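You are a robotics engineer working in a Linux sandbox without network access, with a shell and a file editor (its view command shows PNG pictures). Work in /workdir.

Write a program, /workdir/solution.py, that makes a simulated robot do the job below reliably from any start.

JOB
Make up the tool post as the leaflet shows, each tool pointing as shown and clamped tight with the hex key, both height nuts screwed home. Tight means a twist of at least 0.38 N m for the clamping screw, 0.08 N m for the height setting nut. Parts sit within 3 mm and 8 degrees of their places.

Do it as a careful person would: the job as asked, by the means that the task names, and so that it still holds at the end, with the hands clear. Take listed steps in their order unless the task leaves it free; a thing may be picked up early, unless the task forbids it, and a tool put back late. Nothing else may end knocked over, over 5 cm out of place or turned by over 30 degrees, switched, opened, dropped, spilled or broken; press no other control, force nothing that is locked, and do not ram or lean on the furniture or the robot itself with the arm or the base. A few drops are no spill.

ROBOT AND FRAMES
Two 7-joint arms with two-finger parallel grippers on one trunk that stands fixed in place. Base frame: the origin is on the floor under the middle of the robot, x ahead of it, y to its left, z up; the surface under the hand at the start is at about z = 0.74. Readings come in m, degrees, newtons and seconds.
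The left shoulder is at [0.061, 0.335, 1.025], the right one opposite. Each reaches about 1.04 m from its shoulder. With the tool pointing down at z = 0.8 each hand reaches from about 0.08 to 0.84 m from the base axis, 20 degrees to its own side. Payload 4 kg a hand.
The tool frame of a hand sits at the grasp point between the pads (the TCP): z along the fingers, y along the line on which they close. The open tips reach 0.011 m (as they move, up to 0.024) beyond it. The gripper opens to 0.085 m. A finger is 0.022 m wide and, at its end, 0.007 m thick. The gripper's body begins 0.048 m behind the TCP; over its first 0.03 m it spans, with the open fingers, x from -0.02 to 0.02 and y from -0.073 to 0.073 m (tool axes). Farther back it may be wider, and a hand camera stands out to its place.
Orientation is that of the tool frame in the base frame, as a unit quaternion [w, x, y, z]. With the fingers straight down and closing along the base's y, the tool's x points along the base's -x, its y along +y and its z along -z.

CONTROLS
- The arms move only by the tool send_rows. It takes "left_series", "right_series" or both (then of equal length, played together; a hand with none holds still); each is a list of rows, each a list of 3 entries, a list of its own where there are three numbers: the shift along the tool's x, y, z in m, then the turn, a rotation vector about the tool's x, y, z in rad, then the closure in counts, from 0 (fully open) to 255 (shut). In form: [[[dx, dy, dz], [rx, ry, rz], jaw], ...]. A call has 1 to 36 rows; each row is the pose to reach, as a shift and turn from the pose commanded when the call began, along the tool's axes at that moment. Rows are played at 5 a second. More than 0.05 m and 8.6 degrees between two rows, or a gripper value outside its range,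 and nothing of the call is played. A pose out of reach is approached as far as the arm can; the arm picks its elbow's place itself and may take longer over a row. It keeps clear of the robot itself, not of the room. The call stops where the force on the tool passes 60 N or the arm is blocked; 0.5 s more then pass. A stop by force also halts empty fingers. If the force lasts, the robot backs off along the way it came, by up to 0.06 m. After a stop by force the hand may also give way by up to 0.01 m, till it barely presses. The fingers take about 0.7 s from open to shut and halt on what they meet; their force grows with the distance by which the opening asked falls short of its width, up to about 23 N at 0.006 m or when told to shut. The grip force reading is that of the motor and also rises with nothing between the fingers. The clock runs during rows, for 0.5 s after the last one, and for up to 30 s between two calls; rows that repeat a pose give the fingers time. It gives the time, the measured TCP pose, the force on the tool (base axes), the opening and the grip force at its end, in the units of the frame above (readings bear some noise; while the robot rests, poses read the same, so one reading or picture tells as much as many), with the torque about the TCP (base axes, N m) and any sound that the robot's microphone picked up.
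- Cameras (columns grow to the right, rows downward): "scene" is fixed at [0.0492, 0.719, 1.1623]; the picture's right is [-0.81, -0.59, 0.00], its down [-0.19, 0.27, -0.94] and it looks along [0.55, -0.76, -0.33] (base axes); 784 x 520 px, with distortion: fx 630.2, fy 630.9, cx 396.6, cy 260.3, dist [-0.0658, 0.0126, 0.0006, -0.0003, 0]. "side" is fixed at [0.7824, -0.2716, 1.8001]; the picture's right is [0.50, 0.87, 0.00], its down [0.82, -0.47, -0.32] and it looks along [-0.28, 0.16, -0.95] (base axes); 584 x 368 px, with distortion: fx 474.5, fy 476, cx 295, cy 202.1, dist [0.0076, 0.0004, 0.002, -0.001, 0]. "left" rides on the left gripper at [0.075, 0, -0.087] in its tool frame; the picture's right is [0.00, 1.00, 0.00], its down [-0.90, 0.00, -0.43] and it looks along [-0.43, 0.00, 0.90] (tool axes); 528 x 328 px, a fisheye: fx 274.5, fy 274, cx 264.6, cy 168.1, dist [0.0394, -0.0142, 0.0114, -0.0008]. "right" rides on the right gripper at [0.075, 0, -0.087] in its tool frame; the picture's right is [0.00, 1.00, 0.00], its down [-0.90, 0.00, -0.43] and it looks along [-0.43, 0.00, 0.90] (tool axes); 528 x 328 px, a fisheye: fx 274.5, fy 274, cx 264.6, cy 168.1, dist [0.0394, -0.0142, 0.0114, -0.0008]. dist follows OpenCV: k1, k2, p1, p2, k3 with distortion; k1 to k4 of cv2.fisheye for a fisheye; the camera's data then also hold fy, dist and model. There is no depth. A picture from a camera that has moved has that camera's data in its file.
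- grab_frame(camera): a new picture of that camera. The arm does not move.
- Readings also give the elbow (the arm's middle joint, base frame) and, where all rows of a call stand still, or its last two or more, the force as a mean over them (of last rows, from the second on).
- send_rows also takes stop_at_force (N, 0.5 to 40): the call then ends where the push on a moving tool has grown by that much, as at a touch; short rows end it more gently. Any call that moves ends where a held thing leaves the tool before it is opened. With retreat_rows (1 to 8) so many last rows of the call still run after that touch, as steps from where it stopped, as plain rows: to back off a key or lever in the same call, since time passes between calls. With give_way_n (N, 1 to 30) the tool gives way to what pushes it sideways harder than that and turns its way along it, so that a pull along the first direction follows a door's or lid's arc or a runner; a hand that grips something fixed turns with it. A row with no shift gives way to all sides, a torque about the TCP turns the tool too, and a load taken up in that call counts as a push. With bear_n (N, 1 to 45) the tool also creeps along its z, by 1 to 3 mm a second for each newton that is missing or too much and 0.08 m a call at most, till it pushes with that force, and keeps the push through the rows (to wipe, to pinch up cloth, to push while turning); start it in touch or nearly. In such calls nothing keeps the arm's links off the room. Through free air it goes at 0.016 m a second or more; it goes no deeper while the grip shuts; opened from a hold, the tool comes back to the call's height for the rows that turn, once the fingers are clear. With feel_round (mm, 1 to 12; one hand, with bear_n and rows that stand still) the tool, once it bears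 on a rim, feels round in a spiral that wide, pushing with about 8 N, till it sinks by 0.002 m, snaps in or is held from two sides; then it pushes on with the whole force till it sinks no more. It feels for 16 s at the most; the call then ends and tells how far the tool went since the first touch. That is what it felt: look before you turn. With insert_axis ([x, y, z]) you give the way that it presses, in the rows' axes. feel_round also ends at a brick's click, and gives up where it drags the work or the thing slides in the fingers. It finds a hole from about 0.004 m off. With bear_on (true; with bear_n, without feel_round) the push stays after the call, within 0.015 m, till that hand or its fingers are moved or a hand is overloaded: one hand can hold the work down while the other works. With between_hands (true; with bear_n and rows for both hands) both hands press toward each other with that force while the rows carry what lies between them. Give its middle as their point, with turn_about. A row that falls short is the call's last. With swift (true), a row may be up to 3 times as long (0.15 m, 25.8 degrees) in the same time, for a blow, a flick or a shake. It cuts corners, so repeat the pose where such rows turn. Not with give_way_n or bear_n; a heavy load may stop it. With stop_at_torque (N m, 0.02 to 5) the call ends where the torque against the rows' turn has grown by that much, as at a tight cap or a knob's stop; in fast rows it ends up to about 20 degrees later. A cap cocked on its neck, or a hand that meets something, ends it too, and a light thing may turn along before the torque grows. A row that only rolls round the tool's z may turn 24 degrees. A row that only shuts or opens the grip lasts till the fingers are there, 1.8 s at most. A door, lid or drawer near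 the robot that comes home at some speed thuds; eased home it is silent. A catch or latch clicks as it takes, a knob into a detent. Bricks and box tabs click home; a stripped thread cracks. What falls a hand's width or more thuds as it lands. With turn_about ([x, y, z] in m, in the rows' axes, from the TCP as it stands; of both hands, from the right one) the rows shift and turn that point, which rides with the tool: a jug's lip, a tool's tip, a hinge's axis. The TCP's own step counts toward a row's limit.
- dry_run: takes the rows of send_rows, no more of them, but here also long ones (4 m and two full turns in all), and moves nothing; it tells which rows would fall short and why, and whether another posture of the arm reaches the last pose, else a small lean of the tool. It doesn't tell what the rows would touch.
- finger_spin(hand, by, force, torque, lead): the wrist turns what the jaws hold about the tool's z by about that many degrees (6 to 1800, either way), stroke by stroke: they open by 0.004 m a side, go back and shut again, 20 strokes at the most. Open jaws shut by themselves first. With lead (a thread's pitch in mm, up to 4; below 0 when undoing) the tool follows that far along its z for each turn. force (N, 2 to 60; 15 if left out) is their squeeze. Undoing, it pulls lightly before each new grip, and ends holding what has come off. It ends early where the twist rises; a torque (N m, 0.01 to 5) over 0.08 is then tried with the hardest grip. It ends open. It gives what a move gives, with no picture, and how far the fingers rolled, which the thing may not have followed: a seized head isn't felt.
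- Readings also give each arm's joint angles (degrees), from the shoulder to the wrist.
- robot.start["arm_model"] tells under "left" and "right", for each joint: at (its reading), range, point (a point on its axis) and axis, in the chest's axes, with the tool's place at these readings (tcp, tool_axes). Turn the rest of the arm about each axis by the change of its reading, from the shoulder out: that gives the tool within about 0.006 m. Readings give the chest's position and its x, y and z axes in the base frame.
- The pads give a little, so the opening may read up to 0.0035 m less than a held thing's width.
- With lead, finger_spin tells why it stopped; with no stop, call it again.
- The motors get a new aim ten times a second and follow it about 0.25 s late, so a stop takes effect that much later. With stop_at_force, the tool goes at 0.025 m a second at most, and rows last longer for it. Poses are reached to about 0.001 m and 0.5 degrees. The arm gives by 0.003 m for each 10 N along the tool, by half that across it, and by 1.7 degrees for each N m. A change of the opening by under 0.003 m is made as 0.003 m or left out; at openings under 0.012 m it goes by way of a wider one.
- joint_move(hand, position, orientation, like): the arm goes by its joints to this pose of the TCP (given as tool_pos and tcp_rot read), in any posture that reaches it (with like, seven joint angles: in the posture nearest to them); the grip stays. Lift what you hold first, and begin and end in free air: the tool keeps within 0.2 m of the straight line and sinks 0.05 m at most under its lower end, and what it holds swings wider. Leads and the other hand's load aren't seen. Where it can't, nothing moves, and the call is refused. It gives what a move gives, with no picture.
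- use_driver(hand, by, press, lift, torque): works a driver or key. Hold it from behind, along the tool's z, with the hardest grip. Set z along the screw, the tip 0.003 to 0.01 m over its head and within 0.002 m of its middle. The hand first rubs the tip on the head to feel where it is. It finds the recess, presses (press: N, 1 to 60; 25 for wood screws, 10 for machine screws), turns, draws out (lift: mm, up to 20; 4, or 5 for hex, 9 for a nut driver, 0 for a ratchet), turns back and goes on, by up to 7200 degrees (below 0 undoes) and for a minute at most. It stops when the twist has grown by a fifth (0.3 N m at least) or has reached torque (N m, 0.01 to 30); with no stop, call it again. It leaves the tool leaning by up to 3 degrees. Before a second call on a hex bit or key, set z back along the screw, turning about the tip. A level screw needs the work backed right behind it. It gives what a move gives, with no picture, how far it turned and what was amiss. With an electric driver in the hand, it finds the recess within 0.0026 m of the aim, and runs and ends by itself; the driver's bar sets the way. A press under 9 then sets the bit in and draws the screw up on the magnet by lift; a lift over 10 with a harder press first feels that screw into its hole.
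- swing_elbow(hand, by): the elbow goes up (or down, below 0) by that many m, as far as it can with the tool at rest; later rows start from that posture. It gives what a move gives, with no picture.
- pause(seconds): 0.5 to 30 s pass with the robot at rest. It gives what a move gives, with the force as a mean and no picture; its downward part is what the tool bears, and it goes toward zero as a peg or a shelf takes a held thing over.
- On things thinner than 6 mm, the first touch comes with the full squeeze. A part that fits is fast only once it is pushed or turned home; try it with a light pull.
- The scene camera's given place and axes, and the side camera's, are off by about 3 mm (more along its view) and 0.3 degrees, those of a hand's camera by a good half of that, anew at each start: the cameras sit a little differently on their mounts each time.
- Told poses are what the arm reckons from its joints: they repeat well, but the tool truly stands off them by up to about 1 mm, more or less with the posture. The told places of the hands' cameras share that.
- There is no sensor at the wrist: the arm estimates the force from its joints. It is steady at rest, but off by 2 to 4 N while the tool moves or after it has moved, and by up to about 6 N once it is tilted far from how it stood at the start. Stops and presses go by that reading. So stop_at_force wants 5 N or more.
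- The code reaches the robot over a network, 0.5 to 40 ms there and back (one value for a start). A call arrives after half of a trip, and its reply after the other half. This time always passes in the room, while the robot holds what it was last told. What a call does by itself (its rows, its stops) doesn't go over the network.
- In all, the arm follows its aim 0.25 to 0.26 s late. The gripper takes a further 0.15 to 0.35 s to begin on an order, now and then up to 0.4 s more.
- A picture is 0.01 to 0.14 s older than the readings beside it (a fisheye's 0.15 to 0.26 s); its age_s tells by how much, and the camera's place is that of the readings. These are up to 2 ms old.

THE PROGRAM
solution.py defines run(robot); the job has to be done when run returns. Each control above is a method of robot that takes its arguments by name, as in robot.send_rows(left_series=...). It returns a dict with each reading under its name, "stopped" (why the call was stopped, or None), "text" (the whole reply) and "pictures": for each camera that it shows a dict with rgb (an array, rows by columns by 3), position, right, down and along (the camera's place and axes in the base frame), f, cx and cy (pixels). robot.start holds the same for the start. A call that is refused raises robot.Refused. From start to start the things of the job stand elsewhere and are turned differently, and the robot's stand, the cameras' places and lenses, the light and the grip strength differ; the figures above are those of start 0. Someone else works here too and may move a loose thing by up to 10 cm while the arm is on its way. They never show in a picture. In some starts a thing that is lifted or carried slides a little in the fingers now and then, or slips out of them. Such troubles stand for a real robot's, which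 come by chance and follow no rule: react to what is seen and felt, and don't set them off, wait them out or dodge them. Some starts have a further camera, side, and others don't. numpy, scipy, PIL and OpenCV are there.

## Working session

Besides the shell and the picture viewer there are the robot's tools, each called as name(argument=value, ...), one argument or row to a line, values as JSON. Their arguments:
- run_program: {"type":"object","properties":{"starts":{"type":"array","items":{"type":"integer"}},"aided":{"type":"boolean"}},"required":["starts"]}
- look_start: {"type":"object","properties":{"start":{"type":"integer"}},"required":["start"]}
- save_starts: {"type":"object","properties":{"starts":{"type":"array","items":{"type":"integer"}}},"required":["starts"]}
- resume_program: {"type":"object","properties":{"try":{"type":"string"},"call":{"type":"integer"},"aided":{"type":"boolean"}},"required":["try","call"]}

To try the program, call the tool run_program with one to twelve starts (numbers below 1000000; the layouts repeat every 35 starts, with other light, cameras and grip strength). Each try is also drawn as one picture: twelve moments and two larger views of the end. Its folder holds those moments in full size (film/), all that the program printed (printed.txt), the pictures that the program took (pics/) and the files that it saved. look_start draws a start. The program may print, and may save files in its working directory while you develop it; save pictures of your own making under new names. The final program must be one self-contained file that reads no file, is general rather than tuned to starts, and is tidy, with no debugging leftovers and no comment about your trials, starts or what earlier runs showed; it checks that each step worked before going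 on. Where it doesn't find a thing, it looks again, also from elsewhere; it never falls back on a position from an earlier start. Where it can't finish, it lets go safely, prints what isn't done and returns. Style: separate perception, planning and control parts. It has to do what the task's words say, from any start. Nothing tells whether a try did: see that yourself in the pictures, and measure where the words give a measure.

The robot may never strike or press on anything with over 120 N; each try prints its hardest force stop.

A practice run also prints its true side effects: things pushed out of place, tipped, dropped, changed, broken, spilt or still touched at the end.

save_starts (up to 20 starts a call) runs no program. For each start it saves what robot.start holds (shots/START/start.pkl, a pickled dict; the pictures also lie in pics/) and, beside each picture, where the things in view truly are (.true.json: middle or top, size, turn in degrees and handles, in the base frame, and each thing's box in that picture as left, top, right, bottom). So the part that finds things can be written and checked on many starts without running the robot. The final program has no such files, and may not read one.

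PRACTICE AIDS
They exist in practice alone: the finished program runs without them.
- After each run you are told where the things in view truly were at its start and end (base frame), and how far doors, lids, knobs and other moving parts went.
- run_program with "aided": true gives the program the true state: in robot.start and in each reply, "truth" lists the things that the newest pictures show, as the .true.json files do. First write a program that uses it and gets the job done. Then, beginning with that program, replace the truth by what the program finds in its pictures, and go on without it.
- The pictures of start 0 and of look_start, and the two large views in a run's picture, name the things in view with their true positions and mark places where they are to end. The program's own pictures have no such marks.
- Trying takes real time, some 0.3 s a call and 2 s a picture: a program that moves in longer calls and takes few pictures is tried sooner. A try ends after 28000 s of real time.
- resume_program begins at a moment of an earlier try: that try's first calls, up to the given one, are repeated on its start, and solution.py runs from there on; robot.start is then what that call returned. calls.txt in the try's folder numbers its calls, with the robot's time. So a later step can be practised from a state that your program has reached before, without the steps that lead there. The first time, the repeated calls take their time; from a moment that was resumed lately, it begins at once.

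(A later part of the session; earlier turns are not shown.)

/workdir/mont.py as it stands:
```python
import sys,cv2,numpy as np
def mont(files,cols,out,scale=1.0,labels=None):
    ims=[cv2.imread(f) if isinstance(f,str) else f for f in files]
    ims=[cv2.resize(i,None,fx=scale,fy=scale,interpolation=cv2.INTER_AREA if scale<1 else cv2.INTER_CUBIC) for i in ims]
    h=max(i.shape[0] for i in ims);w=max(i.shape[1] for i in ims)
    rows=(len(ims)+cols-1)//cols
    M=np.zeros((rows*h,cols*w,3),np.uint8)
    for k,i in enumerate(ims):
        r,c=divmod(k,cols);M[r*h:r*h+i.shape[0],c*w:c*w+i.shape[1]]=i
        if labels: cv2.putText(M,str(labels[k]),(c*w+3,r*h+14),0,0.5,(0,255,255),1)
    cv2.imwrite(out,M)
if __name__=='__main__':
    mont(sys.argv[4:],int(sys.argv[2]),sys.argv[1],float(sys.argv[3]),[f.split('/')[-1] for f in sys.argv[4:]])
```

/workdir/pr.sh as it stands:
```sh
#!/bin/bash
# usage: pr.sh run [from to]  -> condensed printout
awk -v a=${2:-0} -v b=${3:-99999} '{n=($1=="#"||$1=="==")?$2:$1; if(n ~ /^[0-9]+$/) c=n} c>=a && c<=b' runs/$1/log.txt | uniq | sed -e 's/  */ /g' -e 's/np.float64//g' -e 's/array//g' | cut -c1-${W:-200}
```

```bash
cd /workdir; W=200 ./pr.sh 048_start20 280 410 | head -90; for r in runs/04[1-8]_start*; do awk -v r=$r '/ lap /{ s=$0; sub(/.*lap /,"",s); n=split(s,a,/[][]/); split(a[2],b," "); w=a[5]; split(w,c," "); if (a[1]+0==0 && line!="") {print r, line; line=""}; line=line " " sprintf("%.1f",b[3]) (c[1]>6.3?"*":"") } END{if(line!="")print r, line}' $r/log.txt; done | cut -c6-200
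```

```text
 285 inspect holder [ 0.28 0.58 -0.58] 0.68 TRUE [ 0.48 -2.45 4.8 ] yaw -174.0 -174 tilt 10 9.5 
 285 plan holder 0.38 pick r g0 tilt9 | place r g0 tilt0
 288 hover [-0.1 -0.3 0.24] 0.66 TRUE [ 0.62 -2.06 4.52] yaw -174.0 -174 tilt 10 9.4 
 290 took 7.7 7.3 26.0 
 292 slid? 0.64 0.65 
 292 gauge [-0.35 -0.59 -0.05] [-0.12 -0.05 0.15] 0.64 TRUE [-0.46 -1.79 3.77] yaw -174.0 -174 tilt 10 9.3 
 292 plan holder 0.01 place r g0 tilt0
 296 block [-0.16 -0.85 -0. ] 0.64 
 296 gauge [0.87 0.42 0.12] [ 0.12 0.52 -0.2 ] 0.69 TRUE [ 0.91 -0.11 0.56] yaw -89.0 -89 tilt 0 0.3 
 298 insert [ -0.17 -60.05 36.86] 0.56 
 304 height -0.53 [-1.5 -1.4 7. ] 
 306 DRIFT right holder [-0.2 1. 0.2 0. ]
== 306 fit the left tool 0 t 571.2 wall 1250 cpu 115
 306 plan tool 14.45 pick r g27 tilt1 | pass l g1 tilt50 @[ 0.51 -0. 0.94] | put l g1 tilt0 @[0.64 0.28 0.74] | pick l g5 tilt0 | place l g5 tilt0
 314 inspect tool [-1.15 -0.63 -1.41] 0.8 TRUE [0.52 0.33 0.98] yaw 53.0 4 tilt 90 87.6 
 314 plan tool inf 
 322 pushed False [36.77 36.77 0. ] [35.48 35.27 0.54] 
fit the left tool: a tool is not where it should be
== 324 fit the left tool 1 t 610.3 wall 1280 cpu 118
 343 found [('tool', ([506.65, 247.39, 746.31]), (0.65))] {} 
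 343 plan tool 10.6 pick l g39 tilt1 | pass r g4 tilt25 @[ 0.51 -0. 0.94] | place r g4 tilt0
 358 inspect tool [-1.2 -0.03 -1.43] 0.67 TRUE [ 0.2 -0.72 1.12] yaw -120.0 6 tilt 90 87.4 
 358 plan tool inf 
 364 pushed False [36.77 36.77 0. ] [35.37 34.61 -0.06] 
fit the left tool: a tool is not where it should be
== 366 fit the left tool 2 t 688.0 wall 1349 cpu 127
 385 found [('tool', ([532.52, 275.47, 746.35]), (0.64))] {} 
 385 plan tool 10.48 pick l g39 tilt1 | pass r g4 tilt25 @[ 0.51 -0. 0.94] | place r g4 tilt0
 400 inspect tool [-1.18 -0.14 -1.56] 0.68 TRUE [ 0.42 -0.69 1.21] yaw -119.0 7 tilt 90 87.3 
 400 plan tool inf 
 406 pushed False [-50.23 -13.46 0. ] [-47.52 -12.78 -0.44] 
fit the left tool: a tool is not where it should be
== 408 fit the left tool 3 t 762.3 wall 1415 cpu 136
042_start2  0.1 0.0 0.1 0.1 5.1
042_start2  0.1 0.1 0.3 0.3 0.3 0.3 0.2 0.2 0.2 0.2 0.2 0.3 0.2 0.0
042_start2  3.6
042_start2  0.2 0.2 0.1 0.1 0.1 0.2 0.2 0.1 0.1 0.1 0.1 0.1 0.1 0.1
042_start2  4.7
043_start2  -0.0 -0.0 4.9
043_start2  0.1 0.1 0.6 3.8
043_start2  3.5*
043_start2  1.0 1.2 2.9
043_start2  1.2 5.0
043_start2  -0.1 0.1 0.3 4.9
047_start17  0.2 0.6 0.7 5.0
047_start17  0.6 0.5 0.4 0.4 0.3 0.7 4.9
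047_start17  0.0 0.0 0.0 0.0 0.2 0.2 0.2 0.2 4.9
047_start17  4.9
047_start18  0.2 0.3 0.2 0.1 0.1 0.1 5.2
047_start18  0.7 0.4 0.3 0.3 0.4 0.5 2.2
047_start8  4.7
047_start8  4.8
047_start8  0.4 0.8 4.8
047_start8  0.3 0.2 0.2 0.2 0.0 2.1
048_start0  0.5 0.4 0.5 0.6 0.7 5.1
048_start0  0.1 0.1 0.3 0.3 0.9 5.2
048_start0  -0.1 -0.1 0.3 0.4 4.6
048_start0  0.1 0.1 0.1 4.9
048_start1  4.8
048_start1  -0.1 0.1 0.1 0.1 0.1 0.4 4.8
048_start1  0.2 0.0 0.1 0.1 0.2 0.1 0.1 0.1 0.1 -0.1 0.1 0.2 0.5 0.5 0.5 0.7 4.5
048_start1  0.0 0.0 -0.2 -0.1 0.9 1.1 1.1* 1.0* 0.9* 0.6* 1.2* 2.4*
048_start10  4.7
048_start10  0.3 0.3 0.3 0.3 0.4 1.9 4.9
048_start10  0.3 0.4 0.5 0.6 4.8
048_start10  0.8 0.7 0.7 0.7 0.7 0.4 5.0
048_start13  0.2 0.2 2.8
048_start13  0.1 0.5 0.7 0.7 0.3 0.4 3.9
048_start13  0.2 0.2 0.2 0.2 0.2 0.2 0.2 0.2 0.3 0.5 0.6 2.9
048_start13  1.7 4.9
048_start19  0.2 0.6 1.7 5.1
048_start19  0.2 0.3 4.4
048_start19  2.8
048_start19  5.0
048_start2  -0.0 -0.0 0.2 0.1 0.1 0.1 0.1 0.2 -0.0 -0.0 0.2 0.2 0.2 1.9 5.0
048_start2  0.2 0.2 0.2 0.2 0.2 0.2 0.2 0.2 0.2 0.2 0.6 0.7 0.8 5.2
048_start2  2.6
048_start2  0.9 4.8
048_start4  0.3 0.2 0.2 0.2 0.5 0.6 4.7
048_start4  0.1 0.1 0.1 0.1 0.1 0.1 0.1 0.1 0.1 0.1 -0.0 -0.1 -0.1 -0.2 -0.0 -0.0 0.1 0.1 -0.0 0.1 0.1 0.1 0.3
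048_start4  0.5 0.7 1.7 4.9
048_start4  0.1 0.1 0.2 0.3 5.1
048_start4  0.1 4.9awk: fatal: cannot open file `runs/044_start6/log.txt' for reading: No such file or directory
```

```bash
cd /workdir; ls runs/048_start1/o10[4-9]*.jpg runs/048_start1/o11*.jpg; ls runs/048_start19/o11[0-9]*.jpg; python3 mont.py v/a.png 3 1 runs/048_start1/o1055_key.jpg runs/048_start1/o1059_key.jpg runs/048_start1/o1072_key.jpg runs/048_start19/o1144_key.jpg runs/048_start19/o1148_key.jpg runs/048_start19/o1178_key.jpg; cat src/44_grasps.py
```

```text
runs/048_start1/o1055_inspect.jpg
runs/048_start1/o1059_hover.jpg
runs/048_start1/o1072_inspect.jpg
runs/048_start1/o1109_inspect.jpg
runs/048_start1/o1113_hover.jpg
runs/048_start19/o1109_standing.jpg
runs/048_start19/o1144_inspect.jpg
runs/048_start19/o1148_hover.jpg
runs/048_start19/o1161_inspect.jpg
runs/048_start19/o1165_hover.jpg
runs/048_start19/o1178_inspect.jpg


class Grasp:
    """A way to hold a part: the tool's pose in the part's frame, the opening, and how poor a hold it is.

    The point of the part lies `aside` from the middle of the pads and `depth` behind their tips. A grasp that can bring
    the part to its place has a `lead`: the shift from that place at which the fingers must let go. In a `hanging` grasp
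    the part swings unless it is upright.
    """

    def __init__(self, point, closing, approach, width, aside, depth, cost, lead, hanging=False):
        R = frame(approach, closing)
        self.point, self.width, self.cost, self.hanging = np.array(point) * MM, width * MM, cost, hanging
        self.T = pose(self.point - MM * (aside * R[:, 0] + (tip_reach(width) - depth) * R[:, 2]), R)
        self.lead = None if lead is None else pose(np.array(lead) * MM)


def pinches(point, closing, approach, width, pads, cost=0.0, lead=None, hanging=False):
    """Grasps at one point, with the hand either way round. Each of the pads is (pitch, aside, depth)."""
    return [Grasp(point, sign * closing, rot(closing, pitch) @ approach, width, sign * aside, depth,
                  cost + (pitch / 70) ** 2 + 0.4 * max(0.0, 5.5 - depth), lead, hanging)
            for pitch, aside, depth in pads for sign in BOTH]


def either_way(*pads):
    return [(sign * pitch, sign * aside, depth) for pitch, aside, depth in pads for sign in BOTH]


GRASPS = {
    PLUNGERS: [*pinches((-5, 0, 8), Y, -Z, 15.8, [(0, -6, 6.3)], lead=(-12, 0, 0)),
               *pinches((0, 0, 11), Y, -Z, 15.8, [(0, 0, 8), (20, 0, 5.5)]),
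               *pinches((2.5, 0, 12.3), Y, -Z, 15.8, [(45, 0, 3.5)]),
               *pinches((0, 0, 13), Y, -Z, 15.8, [(0, 0, 2)], 1.0),
               *pinches((7, 0, 8), Y, -X, 15.8, [(0, 0, 10), (0, 0, 2), *either_way((25, 3, 6))]),
               *pinches((0, 0, 11), X, -Z, 19.8, [(0, 0, 8), (25, 0, 5)])],
    SPINDLES: [*pinches((0, 0, 41), Y, -Z, 13.9, [(0, 0, 6), (20, -3, 6)], lead=(0, 0, 2)),
               *pinches((0, 0, 38.5), Y, -Z, 13.9, [(67, -6.5, 5), (82, -6, 8)], lead=(0, 0, 4)),
               *pinches((0, 0, 30), Y, -Z, 21.4, [(37, 4, 6), (52, 4, 6)], 2.0, lead=(0, 0, 4)),
               *pinches((0, 0, 14), Y, Z, 13.9, [(0, 0, 6), (-60, -4, 3.8), (-98, 0, 6)], 1.0),
               *pinches((0, 0, 22), rot(Y, -8) @ Z, rot(Y, -8) @ -X, 44, [(0, 0, 7), (0, 5, 7), (0, -5, 7)], 1.5)],
    HOLDERS: [*[grasp for yaw, cost in ((0, 0.0), (45, 0.7), (90, 0.7), (135, 0.7)) for grasp in pinches(
                  (STUD_X, 0, 49), level(yaw), -Z, 7.3, [(0, 0, 6.5), *either_way((18, 0, 6))], cost, (0, 0, 8), True)],
              *[grasp for s in BOTH for grasp in (
                  *pinches((0, s * 27, 26), X, -Z, 35, [(0, 0, 14), (-s * 45, 0, 12)], 2.0),
                  *pinches((0, s * 30, 19), X, -s * Y, 35, [(0, 0, 14)], 2.0),
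                  *[g for t in BOTH for g in pinches((t * 7, s * 27, 19), Z, -t * X, 37.5, [(0, 0, 12), (s * t * 45, 0, 12)], 2.0)])]],
    TOOLS: [*[grasp for x, lead in ((29, 25), (-34, -36)) for z, depth in ((7, 5.5), (9, 4.5))
              for grasp in pinches((x, 0, z), Y, -Z, 11.8, [(0, 0, depth)], lead=(lead, 0, 1.3))],
            *[grasp for roll in (0, 90, 180, 270) for x in (-42, -3, 38) for grasp in pinches(
                np.array([x, 0, 6]) + rot(X, roll) @ Z, rot(X, roll) @ Y, rot(X, roll) @ -Z, 11.9,
                [(0, 0, 5.5), *either_way((25, 7, 4.2))], abs(x) / 60)]],
    SCREWS: [*pinches((0, 0, 26), Y, -Z, 13, [(0, 0, 5), (25, -7, 3.5)], lead=(0, 0, 0)),
             *pinches((0, 0, 24), Y, -Z, 13, [(37, 7, 3.9), (52, 6, 3.6), (67, 3, 3.7), (82, -1, 5.5)], lead=(0, 0, 1)),
             *pinches((0, 0, 8), Y, Z, 7.5, [(0, 0, 5), (-50, -8, 2.5), (-98, -2, 3.2)], 1.0),
             *pinches((0, 0, 14), rot(Y, -8) @ Z, rot(Y, -8) @ -X, 28.3, [(0, 0, 4.2)], 1.5),
             *pinches((0, 0, 14), rot(Y, -8) @ Z, rot(Y, -8) @ -X, 28.3, either_way((0, 9, 4)), 2.5)],
    NUTS: [*pinches((0, 0, 26), Y, -Z, 21.8, [(0, 0, 7)], lead=(0, 0, 0)),
           *pinches((0, 0, 25), Y, -Z, 21.8, [(20, 2, 6), (38, 4, 7), (53, 4, 7), (68, 3, 7), (98, 0, 8)]),
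           *pinches((0, 0, 2), Y, Z, 29.5, [(0, 0, 8), (-40, -3, 7)], 1.0),
           *pinches((0, 0, 15.5), Z, -X, 31, [(0, 0, 8)], 1.5)],
    KEYS: [Grasp((0, 0, 91.7), -Y, X, 6, 0, 15, 0.0, (0, 0, 0)),
           *[grasp for s in BOTH for z, cost in ((32, 0.0), (18, 0.7), (46, 0.7)) for grasp in (
               *pinches((0, 0, z), X, s * Y, 6.9, [(0, 0, 6), *either_way((25, 3, 5))], cost),
               *pinches((0, 0, z), X, s * Y, 6.9, [(0, 0, 2)], cost),
               *[g for roll in (-30, 30) for g in pinches((0, 0, z), level(roll), s * level(90 + roll), 6, [(0, 0, 3.3)], cost)])]]}

# The ways in which a part may be put down between two grasps.
RESTS = {PLUNGERS: [np.eye(3), rot(Y, -90)], SPINDLES: [np.eye(3), rot(Y, -82)], TOOLS: [np.eye(3)], SCREWS: [rot(Y, -82)],
         HOLDERS: [np.eye(3), rot(X, 90), rot(X, -90), rot(Y, 90), rot(Y, -90)], NUTS: [np.eye(3), rot(Y, -98)]}

# The free room that each needs about its middle for that.
FOOTPRINTS = {PLUNGERS: 0.025, SPINDLES: 0.032, TOOLS: 0.058, SCREWS: 0.03, HOLDERS: 0.052, NUTS: 0.03, KEYS: 0.06}[ WARN:0@0.018] global loadsave.cpp:275 findDecoder imread_('runs/048_start1/o1055_key.jpg'): can't open/read file: check file path/integrity
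[ WARN:0@0.018] global loadsave.cpp:275 findDecoder imread_('runs/048_start1/o1059_key.jpg'): can't open/read file: check file path/integrity
[ WARN:0@0.018] global loadsave.cpp:275 findDecoder imread_('runs/048_start1/o1072_key.jpg'): can't open/read file: check file path/integrity
[ WARN:0@0.018] global loadsave.cpp:275 findDecoder imread_('runs/048_start19/o1144_key.jpg'): can't open/read file: check file path/integrity
[ WARN:0@0.018] global loadsave.cpp:275 findDecoder imread_('runs/048_start19/o1148_key.jpg'): can't open/read file: check file path/integrity
[ WARN:0@0.018] global loadsave.cpp:275 findDecoder imread_('runs/048_start19/o1178_key.jpg'): can't open/read file: check file path/integrity
Traceback (most recent call last):
  File "/workdir/mont.py", line 13, in <module>
    mont(sys.argv[4:],int(sys.argv[2]),sys.argv[1],float(sys.argv[3]),[f.split('/')[-1] for f in sys.argv[4:]])
    ~~~~^^^^^^^^^^^^^^^^^^^^^^^^^^^^^^^^^^^^^^^^^^^^^^^^^^^^^^^^^^^^^^^^^^^^^^^^^^^^^^^^^^^^^^^^^^^^^^^^^^^^^^^
  File "/workdir/mont.py", line 4, in mont
    ims=[cv2.resize(i,None,fx=scale,fy=scale,interpolation=cv2.INTER_AREA if scale<1 else cv2.INTER_CUBIC) for i in ims]
         ~~~~~~~~~~^^^^^^^^^^^^^^^^^^^^^^^^^^^^^^^^^^^^^^^^^^^^^^^^^^^^^^^^^^^^^^^^^^^^^^^^^^^^^^^^^^^^^^^
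cv2.error: OpenCV(4.12.0) /io/opencv/modules/imgproc/src/resize.cpp:4208: error: (-215:Assertion failed) !ssize.empty() in function 'resize'
```

```bash
cd /workdir; python3 mont.py v/a.png 3 1 runs/048_start1/o1055_inspect.jpg runs/048_start1/o1059_hover.jpg runs/048_start1/o1113_hover.jpg runs/048_start19/o1144_inspect.jpg runs/048_start19/o1148_hover.jpg runs/048_start19/o1178_inspect.jpg
```

```text
(no output)
```

View /workdir/v/a.png

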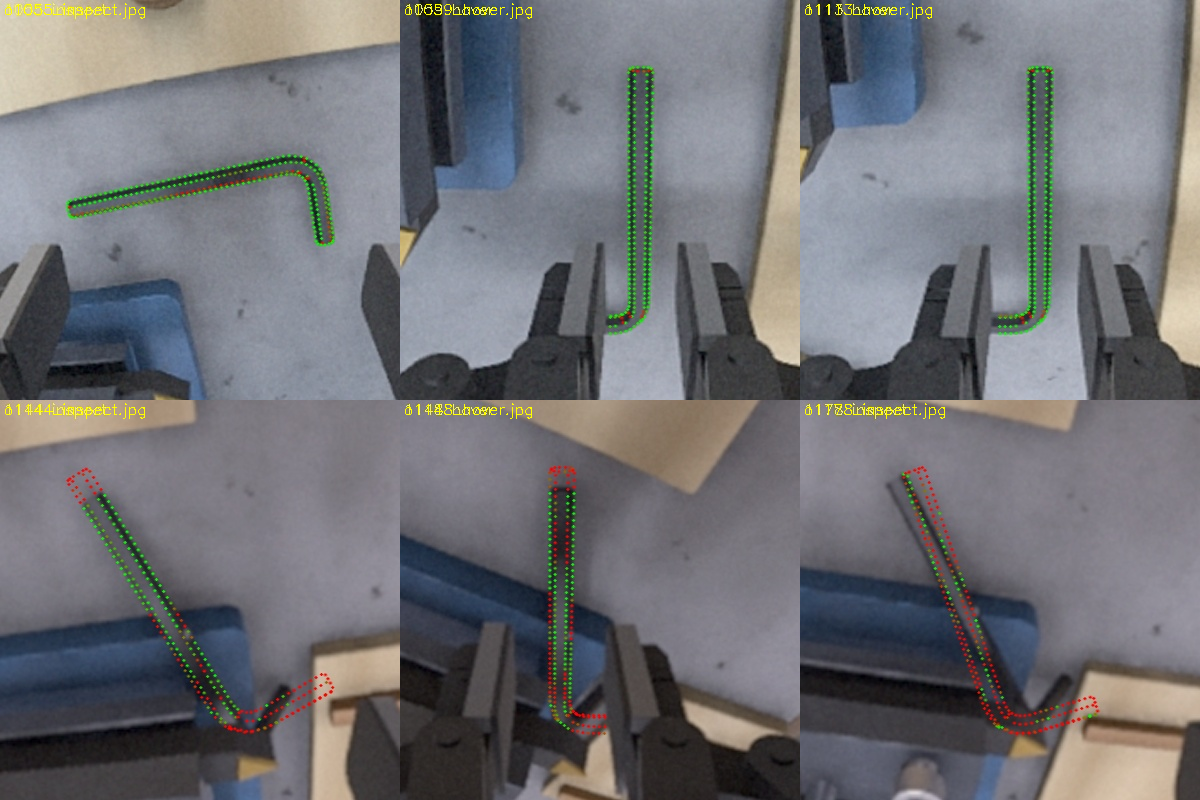

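```bash
cd /workdir; sed -n '1057,1064p;1112,1117p;789,793p' runs/048_start1/calls.txt | cut -c1-420; cat src/60_arm.py
```

```text
789 2229.7 s send_rows
790 2230.1 s grab_frame
791 2233.8 s send_rows
792 2235.2 s send_rows
793 2238.3 s send_rows
1057 2743.1 s send_rows
1058 2744.6 s send_rows
1059 2744.9 s grab_frame
1060 2747.9 s send_rows
1061 2749.6 s send_rows
1062 2751.4 s send_rows
1063 2753.0 s send_rows
1064 2753.4 s grab_frame
1112 2843.2 s send_rows
1113 2843.5 s grab_frame
1114 2846.1 s send_rows
1115 2847.7 s send_rows
1116 2849.1 s send_rows
1117 2850.7 s send_rows
# ======================================================================================================
# Control
# ======================================================================================================

SHUT = 255


class Trouble(Exception):
    """A step did not go as planned; it may be tried again after a new look."""


class Missing(Trouble):
    """A part is not where it was last seen, or has left the fingers."""

    def __init__(self, part):
        super().__init__(f'a {part.kind.name} is not where it should be')
        self.part = part


def jaw_for(width):
    return int(np.clip(round((0.0853 - width) / 0.000335), 0, SHUT))


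class Arm:
    """One arm with its gripper and camera. Every move starts from the measured pose."""

    def __init__(self, robot, side, readings):
        self.robot, self.side, self.readings = robot, side, readings
        self.sign = 1 if side == 'left' else -1
        self.reach = Reach(robot.start['arm_model'][side], np.array(robot.start['chest position']))
        self.stand = pose([0.42, self.sign * 0.52, 1.05], rot(Z, self.sign * 130) @ DOWN)    # out of the other's way
        self.mount = np.eye(4)
        self.jaw = jaw_for(self.width)
        self.held = None          # the part in the fingers
        self.grasp = None         # the way it is held
        self.grip = None          # its pose in the tool frame
        self.first_grip = None    # that pose as the fingers shut, or after the last slide

    def reading(self, name):
        return self.readings[f'{self.side}_{name}']

    @property
    def T(self):
        w, x, y, z = self.reading('tcp_rot')
        return pose(self.reading('tool_pos'), Rotation.from_quat([x, y, z, w]).as_matrix())

    @property
    def width(self):
        return self.reading('width')

    @property
    def force(self):
        return np.array(self.reading('force'))

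    @property
    def roll(self):
        return self.reach.roll_sign * self.reading('joint angles')[6]

    def distance(self, T):
        return np.linalg.norm((self.T - T)[:3, 3])

    def carrying(self, T):
        """The pose of the tool that puts the held part at T."""
        return T @ inverse(self.grip)

    def call(self, control, **arguments):
        try:
            reply = getattr(self.robot, control)(**arguments)
        except self.robot.Refused as refusal:
            raise Trouble(f'{control} was refused: {refusal}') from None
        self.readings.update(reply)
        if self.held:
            self.held.T = self.T @ self.grip
            if self.width < 0.4 * self.grasp.width or 'left the tool' in (reply['stopped'] or ''):
                part, self.held = self.held, None
                raise Missing(part)
        return reply

    def rows(self, poses):
        back = inverse(self.T)
        return [[(back @ T)[:3, 3].tolist(), rotvec((back @ T)[:3, :3]).tolist(), self.jaw] for T in poses]

    def play(self, poses, **options):
        """Run through the poses; tells why the arm was stopped, if it was."""
        for first in range(0, len(poses), 36):
            if first and self.distance(poses[first - 1]) > 0.004:
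                return 'the arm fell short'
            stopped = self.call('send_rows', **{f'{self.side}_series': self.rows(poses[first:first + 36])}, **options)['stopped']
            if stopped:
                return stopped
        return None

    def glide(self, goal, step=0.045, turn=7.5, rest=0, **options):
        return self.play(self.reach.line(self.T, goal, self.roll, step, turn)[0] + [goal] * rest, **options)

    def move(self, shift, step=0.01, **options):
        return self.glide(shifted(self.T, shift), step, **options)

    def push(self, goal, force, step=0.004):
        """Move on to a pose until something firm resists; gives the distance that is left."""
        left = np.inf
        for _ in range(4):
            stopped = self.glide(goal, step, 2, stop_at_force=force)
            before, left = left, self.distance(goal)
            if not stopped or left > before - MM:
                break
        return left

    def travel(self, goal, terrain, width=None):
        """Go to a pose by a free way and come to rest there; once up, the fingers take the given opening."""
        if self.reading('joint angles')[5] < 0:
            self.untangle()
        route = plan_route(self, goal, terrain, width)
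        if route is None:
            raise Trouble('there is no free way for the hand')
        for stop in route:
            if (np.abs(stop - self.T).max() > 0.002 or stop is goal) and self.glide(stop, rest=2 * (stop is goal)):
                raise Trouble('the hand met something on its way')
            if width is not None:
                self.jaw = jaw_for(width)
        if width is not None and abs(self.width - width) > 0.002:
            self.set_jaw(self.jaw)
        if self.distance(goal) > 0.004 or np.abs(self.T - goal)[:3, :3].max() > 0.04:
            self.untangle()
            raise Trouble('the hand did not get to its place')

    def untangle(self):
        """Raise the hand while the wrist rolls back from its end; then go aside by the joints, in the usual posture."""
        for _ in range(5):
            if self.T[2, 3] < BENCH + 0.24:
                self.play([shifted(self.T, k * np.array([-0.004, 0, 0.015])) @ pose(rotation=rot(Z, -7 * k * np.sign(self.roll)))
                           for k in range(1, 5)])
        x, y, z, w = Rotation.from_matrix(self.stand[:3, :3]).as_quat().tolist()
        self.call('joint_move', hand=self.side, position=self.stand[:3, 3].tolist(), orientation=[w, x, y, z],
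                  like=[-20, 20, 0, 90, 0, 70, 0])

    def set_jaw(self, jaw):
        self.jaw = jaw
        self.call('send_rows', **{f'{self.side}_series': [[[0, 0, 0], [0, 0, 0], jaw]]})

    def take(self, part, grasp):
        """Shut the fingers on a part; tells whether they have met something of its width."""
        self.set_jaw(SHUT)
        if -0.0035 < self.width - grasp.width < 0.0028:
            self.held, self.grasp = part, grasp
            self.grip = self.first_grip = inverse(self.T) @ part.T
        return self.held is part

    def release(self, slack=SLACK):
        self.held = None
        self.set_jaw(jaw_for(self.width + slack))

    def twirl(self, degrees, **options):
        """Turn what is between the fingers, stroke by stroke; tells why that stopped, if it did."""
        self.held = None
        stopped = self.call('finger_spin', hand=self.side, by=degrees, **options)['stopped']
        self.jaw = jaw_for(self.width)
        return stopped

    def view(self, picture):
        view = View(picture, self.mount, [Body(finger_screen(round(self.width / MM)), self.T)])
        view.arm, view.tool = self, self.T
        return view

    def look(self):
        return self.view(self.robot.grab_frame(camera=self.side)['pictures'][self.side])
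```

```bash
cd /workdir; cat src/30_parts.py
```

```text
# Tints: a range of brightness and a range of warmth.
DARK, COPPER, SILVER = ((-3, -0.15), (-0.4, 0.3)), ((-1, 0.5), (0.55, 2)), ((-0.6, 1.5), (-0.1, 0.35))
WOOD, GOLD = ((-0.3, 2), (0.3, 2)), ((-0.3, 2), (0.55, 3))
BUSY = 0.055


class Kind:
    """A sort of loose part: how many there are, how they look and lie, and the turns that leave them the same."""

    def __init__(self, shape, count, tints, heights, lies, twins=(np.eye(3),), round_=False):
        self.shape, self.name, self.count, self.tints, self.stances = shape, shape.name, count, tints, lies
        self.heights = heights
        self.twins = [turned(np.eye(4), rotation, shape.middle) for rotation in twins]
        self.round = round_
        self.seen = 0.32 if tints is SILVER else 0.42    # close pictures show at least this share of its edges

    def tinted(self, tints):
        """Whether these tints, one for each view, may be those of such a part."""
        (darkest, brightest), (coldest, warmest) = self.tints
        return len(tints) > 0 and in_range(np.median(tints, 0), ((darkest - 0.4, brightest + 0.1), (coldest - 0.1, warmest + 0.1)))


def leaning(*slants, floors=(0, BOARD_TOP)):
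    return [Stance(pitch, roll, floors=floors, leaning=True) for pitch, roll in slants]


PLUNGERS = Kind(PLUNGER, 2, COPPER, (15, 24), [Stance(period=180), Stance(90, period=90), *leaning((30, 0), (0, 30))],
                [rot(Z, a) @ rot(X, b) for a in (0, 180) for b in (0, 90, 180, 270)])
SPINDLES = Kind(SPINDLE, 2, SILVER, (18, 27, 42, 54),
                [Stance(period=60), Stance(82), Stance(180, period=1),
                 *leaning((15, 0), (65, 0), (100, 0))], [rot(Z, 60 * k) for k in range(6)])
HOLDERS = Kind(HOLDER, 2, DARK, (36, 45), [Stance(), Stance(90), Stance(-90), Stance(roll=90),
                                           *leaning((16, 0), (-16, 0), (0, 9), (0, -9), floors=(0, 5))])
TOOLS = Kind(TOOL, 2, DARK, (12, 21, 27), [Stance(floors=(0, BOARD_TOP, 16)), *leaning((7, 0), (-7, 0), (15, 0))])
SCREWS = Kind(SCREW, 4, SILVER, (9, 18, 27, 39), [Stance(period=1), Stance(180, period=1),
                                                  Stance(82), *leaning((60, 0), (105, 0))], round_=True)
NUTS = Kind(NUT, 2, SILVER, (21, 30, 39), [Stance(period=1), Stance(180, period=1), Stance(98),
                                           *leaning((20, 0), (75, 0), (115, 0))], round_=True)
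KEYS = Kind(KEY, 1, DARK, (6, 15, 21), [Stance(roll=roll, floors=(0, BOARD_TOP, 16)) for roll in (90, -90)]
            + leaning((0, 80), (0, 100), (0, -80), (0, -100), floors=(0, 8))
            + leaning((25, 82), (25, -82), (-25, 90), (-25, -90), floors=(0,)))
KINDS = (HOLDERS, TOOLS, KEYS, NUTS, SPINDLES, PLUNGERS, SCREWS)


class Part(Body):
    def __init__(self, kind, T):
        super().__init__(kind.shape, T)
        self.kind, self.match, self.evidence = kind, 0.0, 0.0
        self.seat = None    # where on the block it has been fitted
        self.views = []     # close views of it as it lies now
        self.failures = collections.Counter()    # of the grasps that were tried on it


def best_views(views, body, count, others=()):
    """The views that show most of a body."""
    points = apply(body.T, body.shape.middle + 0.5 * (body.shape.skin[::max(1, len(body.shape.skin) // 12)] - body.shape.middle))
    worth = []
    for view in views:
        seen = view.contains(view.project(points))
        seen[seen] = ~view.hidden(points[seen], others)
        worth.append(seen.mean() / np.linalg.norm(view.eye - body.middle) ** 2)
    return [views[k] for k in np.argsort(worth)[::-1][:count] if worth[k] > 0.3 * max(worth)]


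def refit(body, views, shift_mm, turn_degrees, others=(), reaches=(4, 2.5, 1.5), slack=0.3):
    """Fit a body to the views; gives the covariance. The cameras may give way by `slack` millimetres meanwhile."""
    moves = Freedom(pose(body.middle), shift_mm, turn_degrees)
    links = [Link(body, view, [moves], [Freedom(None, slack, slack / 10)], others) for view in views]
    spread = adjust(links, reaches)[:6, :6] if links else np.eye(6)
    body.match, body.evidence = agreement(body, views, others)
    for link in links:
        link.view.T = link.view_start
    return spread


def flat_pose(part, others, bench):
    """The pose near its own in which a part lies flat on the bench, on a board or in a socket; None if it leans."""
    up = part.T[2, :3]
    ups = [twin[:3, :3] @ stance.rotation[2] for stance in part.kind.stances if not stance.leaning for twin in part.kind.twins]
    if part.kind.tints is SILVER:
        ups = [math.hypot(*u[:2]) * level(heading(up)) + u[2] * Z for u in ups]
    nearest = min(ups, key=lambda u: angle(u, up))
    T = turned(part.T, spin(swing(part.T[:3, :3] @ nearest, Z)), part.middle)
    floors = [SOCKET_FLOOR] if socketed(T, others) else [0, BOARD_TOP, 16]
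    drops = bench + MM * np.array(floors) - apply(T, part.shape.corners)[:, 2].min()
    drop = drops[np.argmin(abs(drops))]
    return shifted(T, drop * Z) if angle(nearest, up) < 7 and abs(drop) < 0.003 else None


def refine(part, views, others, bench):
    """Fit a part to close views, lying flat unless it looks clearly better otherwise."""
    free = Part(part.kind, part.T)
    refit(free, views, 2, 4, others, (6, 4, 2.5, 1.5))
    flats = [Part(part.kind, T) for T in (flat_pose(part, others, bench), flat_pose(free, others, bench)) if T is not None]
    for flat in flats:
        refit(flat, views, (2, 2, 0.1), (0.1, 0.1, 4), others, (5, 3, 1.5))
    doubt = 0.08 if borne(free, others, bench, 0.0015) else 0.4
    best = max([free, *flats], key=lambda p: p.match - doubt * (p is free))
    part.T, part.match = best.T, best.match


def locate(part, views, others, bench):
    """Refine a part's pose, also from starts round about it, lest the fit cling to a shadow."""
    rivals = [Part(part.kind, shifted(part.T, 0.006 * level(azimuth))) for azimuth in range(0, 360, 60)]
    for fit in (part, *rivals):
        refine(fit, views, others, bench)
    best = max([part, *rivals], key=lambda fit: fit.match + 0.03 * (fit is part))
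    if best is not part:
        part.T = best.T
        refine(part, views, others, bench)


def gauge_grip(part, tool, grasp, grip, views, others, shift_mm=(0.4, 0.7, 0.25), swing_degrees=0.5):
    """Fit a held part to pictures, from a guess of its pose in the tool frame.

    The shifts are level between the pads, across them, and down. The part's size in a picture may not set its distance.
    """
    fit = Part(part.kind, tool @ grip)
    moves = Freedom(pose(apply(fit.T, grasp.point), frame(downhill(tool), tool[:3, 1])), shift_mm, (0.5, swing_degrees, 0.7))
    links = [Link(fit, view, [moves], [Freedom(pose(view.eye, frame(fit.middle - view.eye, tool[:3, 1])), (0, 0, 3), 0)],
                  others) for view in views]
    adjust(links, (5, 3, 2, 1.5))
    fit.match = agreement(fit, views, others)[0]
    for link in links:
        link.view.T = link.view_start
    return fit


def downhill(tool):
    """The steepest way down in the plane of the pads."""
    return unit(tool[2, 1] * tool[:3, 1] - Z)


def gauge_slide(part, tool, grasp, grip, views, others):
    """The likeliest fit of a held part that has slid down between the pads, or swung about them."""
    fits = []
    for drop, turn in itertools.product((0, 3, 6, 9), (0, -6, 6, -13, 13, -22, 22)):
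        slid = shifted(turned(grip, rot(Y, turn), apply(grip, grasp.point)), drop * MM * downhill(tool) @ tool[:3, :3])
        fits.append(gauge_grip(part, tool, grasp, slid, views, others, (0.5, 0.7, 1.2), 2))
        fits[-1].match -= 0.004 * abs(turn)
    return max(fits, key=lambda fit: fit.match)


def find_head(view, T):
    """The middle of the top of a screw that stands about at the pose T; None if the view does not show it."""
    top = Body(SCREW_TOP, T)
    refit(top, [view], (1.5, 1.5, 0.01), 0.01, (), (5, 3, 2, 1.5), slack=0.01)
    return apply(top.T, 0.028 * Z) if top.match > 0.5 else None


def find_turn(view, T):
    """By how much the head of a spindle is turned from the pose T; 30 degrees, the most, if the view does not show it."""
    tops = [Body(SPINDLE_TOP, T @ pose(rotation=rot(Z, yaw))) for yaw in (-20, 0, 20)]
    for top in tops:
        refit(top, [view], (1.5, 1.5, 0.01), (0.01, 0.01, 12), (), (5, 3, 2, 1.5))
    best = max(tops, key=lambda top: top.match)
    note('turn', wrap(6 * heading((inverse(T) @ best.T)[:3, 0])) / 6, best.match)
    return wrap(6 * heading((inverse(T) @ best.T)[:3, 0])) / 6 if best.match > 0.45 else 30


def find_key_tip(views, guess):
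    """Where the key's dark end stands out beyond the pads, in the tool frame and level with the guess; or None."""
    corners = np.array([(1.73, -3, -12), (1.73, -3, 0), (3.46, 0, 0), (1.73, 3, 0), (1.73, 3, -12)]) * MM
    rim = np.linspace(corners[:-1], corners[1:], 10, axis=1)[:, 1:-1]
    pads = np.linspace([(11, -4.1, 8), (11, 4.1, 8)], [(11, -4.1, 22), (11, 4.1, 22)], 8, axis=1) * MM
    outward = np.array([-Y, level(-30), level(30), Y, -Y, Y])[:, None] * 0.6 * MM
    tips = guess + grid_points((-0.004, 0.004), (-0.0025, 0.0025), 0.1 * MM, 0).reshape(-1, 1, 1, 3)
    points, scores = np.concatenate([tips + rim, tips * Y + pads], 1), 0
    for view in views:
        outer, inner = (view.sample(view.tint, view.project(apply(view.tool, points + s * outward)).reshape(len(tips), -1, 2))
                        for s in BOTH)
        scores = scores + (outer - inner)[..., 0].clip(-0.5, 0.8).reshape(points.shape[:3]).mean(2) / len(views)
    best = scores.sum(1).argmax()
    note('tip', tips[best, 0, 0] / MM, scores[best])
    return tips[best, 0, 0] if scores[best, 1:3].mean() > 0.2 else None


def agreement(body, views, others=()):
    """The share of a body's edges that the pictures show, and their length in millimetres beyond chance."""
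    traces = [Trace(body, view, 2, others) for view in views]
    fresh = [view.fresh[tuple(np.round(t.pixels).astype(int).T[::-1])] for view, t in zip(views, traces)]
    total = sum(t.length @ f for t, f in zip(traces, fresh))
    if total < 20:
        return 0.0, 0.0
    share = sum(t.match() * f @ t.length for t, f in zip(traces, fresh)) / total
    return share, (share - 0.3) * np.mean([f.sum() for f in fresh]) * body.shape.step / MM


def tint_of(body, views, others=()):
    """The tint of a body's surface in each view that shows it."""
    tints = []
    for view in views:
        points = apply(body.T, body.shape.skin)
        points = points[view.contains(view.project(points))]
        points = points[~view.hidden(points, [body, *others])]
        if len(points) > 3:
            tints.append(np.median(view.sample(view.tint, view.project(points)[None])[0], 0))
    return np.array(tints).reshape(-1, 2)


def overlap(a, b):
    """How deep two bodies reach into each other; below zero, the gap between them."""
    if np.linalg.norm(a.middle - b.middle) > a.shape.radius + b.shape.radius + 0.005:
        return -0.005
    points = apply(inverse(b.T) @ a.T, a.shape.bulk)
    depth = -b.shape.depth(points)
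    for hole in b.shape.holes:
        depth = np.minimum(depth, hole.depth(points))
    return depth.max()


def borne(body, others, bench, play):
    """Whether a body rests on something and reaches into nothing, give or take the play."""
    deepest = max(bench - apply(body.T, body.shape.corners)[:, 2].min(), *[overlap(body, other) for other in others])
    return abs(deepest) < play


def find_fixture(relief, views, shape, cells, yaws, others=()):
    """A thing that stands flat on the bench at one of the cells; None if there is none."""
    bodies = []
    for T, _ in search(relief, shape, Stance(floors=[0]), cells, 3, yaws):
        bodies.append(Body(shape, pose(np.r_[T[:2, 3], relief.bench], rot(Z, heading(T[:3, 0])))))
        refit(bodies[-1], best_views(views, bodies[-1], 5, others), (3, 3, 0.3), (0, 0, 2), others)
    best = max(bodies, key=lambda body: body.match, default=None)
    return best if best and best.match > 0.35 else None


def insert_shows(tool, views, others):
    """Above zero if the views show a golden spot where this pose of a tool has its insert, below zero if they don't."""
    vote = 0.0
    for view in views:
        points = apply(tool.T, INSERT)
        points = points[view.contains(view.project(points))]
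        points = points[~view.hidden(points, [tool, *others])]
        if len(points) > 2:
            gold = view.sample(view.warm_spots, view.project(points)[None])[0]
            vote += len(points) / len(INSERT) * (2 * np.clip(gold / 0.25, 0, 1).mean() - 1)
    return vote


def settle_tool(tool, views, others):
    """Tell which end of a tool is the point and which face bears the gold insert."""
    variants = []
    for flip, roll in itertools.product((0, 180), (0, 90, 180, 270)):
        T = tool.T @ turned(np.eye(4), rot(Z, flip) @ rot(X, roll), TOOL.middle)
        slid = [Body(TOOL_TIPS, T @ pose(x * MM * X)) for x in np.arange(-12, 13, 1.5)]
        variant = Part(TOOLS, max(slid, key=lambda tips: agreement(tips, views[:3], others)[0]).T)
        refit(variant, views, 1.5, 2, others, (3, 1.5))
        worth = variant.match + agreement(Body(TOOL_TIPS, variant.T), views, others)[0]
        variants.append((worth + 0.3 * np.clip(insert_shows(variant, views, others), -1.5, 1.5), variant))
    tool.T = max(variants, key=lambda item: item[0])[1].T


def explain(kinds, relief, views, cells, others):
    """The part that best explains what is seen above a patch of cells, or None."""
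    best = None
    for slanted in (False, True):
        for kind in kinds:
            for stance in (s for s in kind.stances if s.leaning == slanted):
                most = 1 if stance.period < 100 else 4 if kind.tints is SILVER and not slanted else 2
                for T, _ in search(relief, kind.shape, stance, cells, most,
                                   possible=lambda T: borne(Body(kind.shape, T), others, relief.bench, 0.0035)):
                    part = Part(kind, T)
                    shown = best_views(views, part, 5, others)
                    refit(part, shown, stance.shift_mm, stance.turn_degrees, others)
                    part.worth = part.evidence * part.match * (0.8 if slanted else 1)
                    if (part.match > 0.42 and (best is None or part.worth > best.worth)
                            and borne(part, others, relief.bench, 0.003) and kind.tinted(tint_of(part, shown, others))):
                        best = part
        if best and best.match > (0.55 if best.kind.tints is SILVER else 0.7):
            break
    if best and best.kind is TOOLS:
        settle_tool(best, best_views(views, best, 6, others), others)
    return best


def sockets_of(body):
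    """The sockets of a board: the kind of part that each takes, and the pose of that part in it."""
    return [(SPINDLES if bore > 10 else SCREWS, body.T @ pose(np.array([SOCKET_X, side * y, SOCKET_FLOOR]) * MM))
            for side, shape in BOARDS.items() if body.shape is shape for y, _, _, bore in SOCKETS]


def socketed(T, bodies):
    """Whether a part at this pose stands in a socket of one of the bodies."""
    return any(np.linalg.norm((T - socket)[:2, 3]) < 0.004 for body in bodies for _, socket in sockets_of(body))


def in_sockets(board, views, others):
    """The parts that stand in the sockets of a board."""
    for kind, T in sockets_of(board):
        parts = [Part(kind, T @ pose(rotation=rot(Z, yaw))) for yaw in ((0,) if kind.round else (0, 15, 30, 45))]
        shown = [] if any(overlap(parts[0], o) > 0.002 for o in others) else best_views(views, parts[0], 5, others)
        for part in parts:
            refit(part, shown, (0.7, 0.7, 0.3), (0.5, 0.5, 8), others)
        part = max(parts, key=lambda p: p.match)
        if part.match > 0.45 and kind.tinted(tint_of(part, shown, others)):
            yield part


def find_parts(wanted, views, known, bench, low, high, areas):
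    """Find so many parts of each kind; the large ones first."""
    for view in views:
        view.discount([])
    found = [part for board in known for part in in_sockets(board, views, known)
             if wanted.get(part.kind) and between(part.middle, low, high)]
    for group, radius in (((HOLDERS, TOOLS, KEYS), 0.06), ((PLUNGERS,), 0.016), ((NUTS, SPINDLES, SCREWS), 0.02)):
        counts = {kind: wanted.get(kind, 0) - sum(p.kind is kind for p in found) for kind in group}
        counts = {kind: count for kind, count in counts.items() if count > 0}
        if counts:
            for view in views:
                view.discount([*known, *found], areas)
            found += find_group(counts, radius, Relief(views, bench, low, high, 20), views, [*known, *found])
    for view in views:
        view.discount([])
    return found


def find_group(counts, radius, relief, views, known):
    """Find parts of kinds that look alike, in patches of that radius, from the busiest on."""
    kinds, parts = list(counts), []
    cells = relief.cells(sorted({h for kind in kinds for h in kind.heights}), kinds[0].tints, BUSY, round(radius / 0.003))
    cells = cells[outside(cells, [body for body in known if body.shape not in SLABS])]
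    for _ in range(2 * sum(counts.values()) + 8):
        if not len(cells) or all(sum(p.kind is k and p.match > 0.5 for p in parts) >= counts[k] for k in kinds):
            break
        weights = relief.busy_at(cells)
        crowd = cKDTree(cells).query_ball_point(cells, radius / 3)
        distance = np.linalg.norm(cells - cells[np.argmax([weights[near].sum() for near in crowd])], axis=1)
        part = explain(kinds, relief, views, cells[distance < radius], [*known, *parts])
        keep = distance > radius / 2
        if part:
            parts.append(part)
            keep = (distance > radius / 10) & outside(cells, [part], radius / 3)
        cells = cells[keep]
    parts.sort(key=lambda part: -part.worth)
    return [part for kind in kinds for part in [p for p in parts if p.kind is kind][:counts[kind]]]


def outside(cells, bodies, margin=0.004):
    """Which cells of the bench lie clear of the bodies, as seen from above."""
    clear = np.ones(len(cells), bool)
    for body in bodies:
        clear &= cKDTree(apply(body.T, body.shape.skin)[:, :2]).query(cells[:, :2])[0] > margin
    return clear
```

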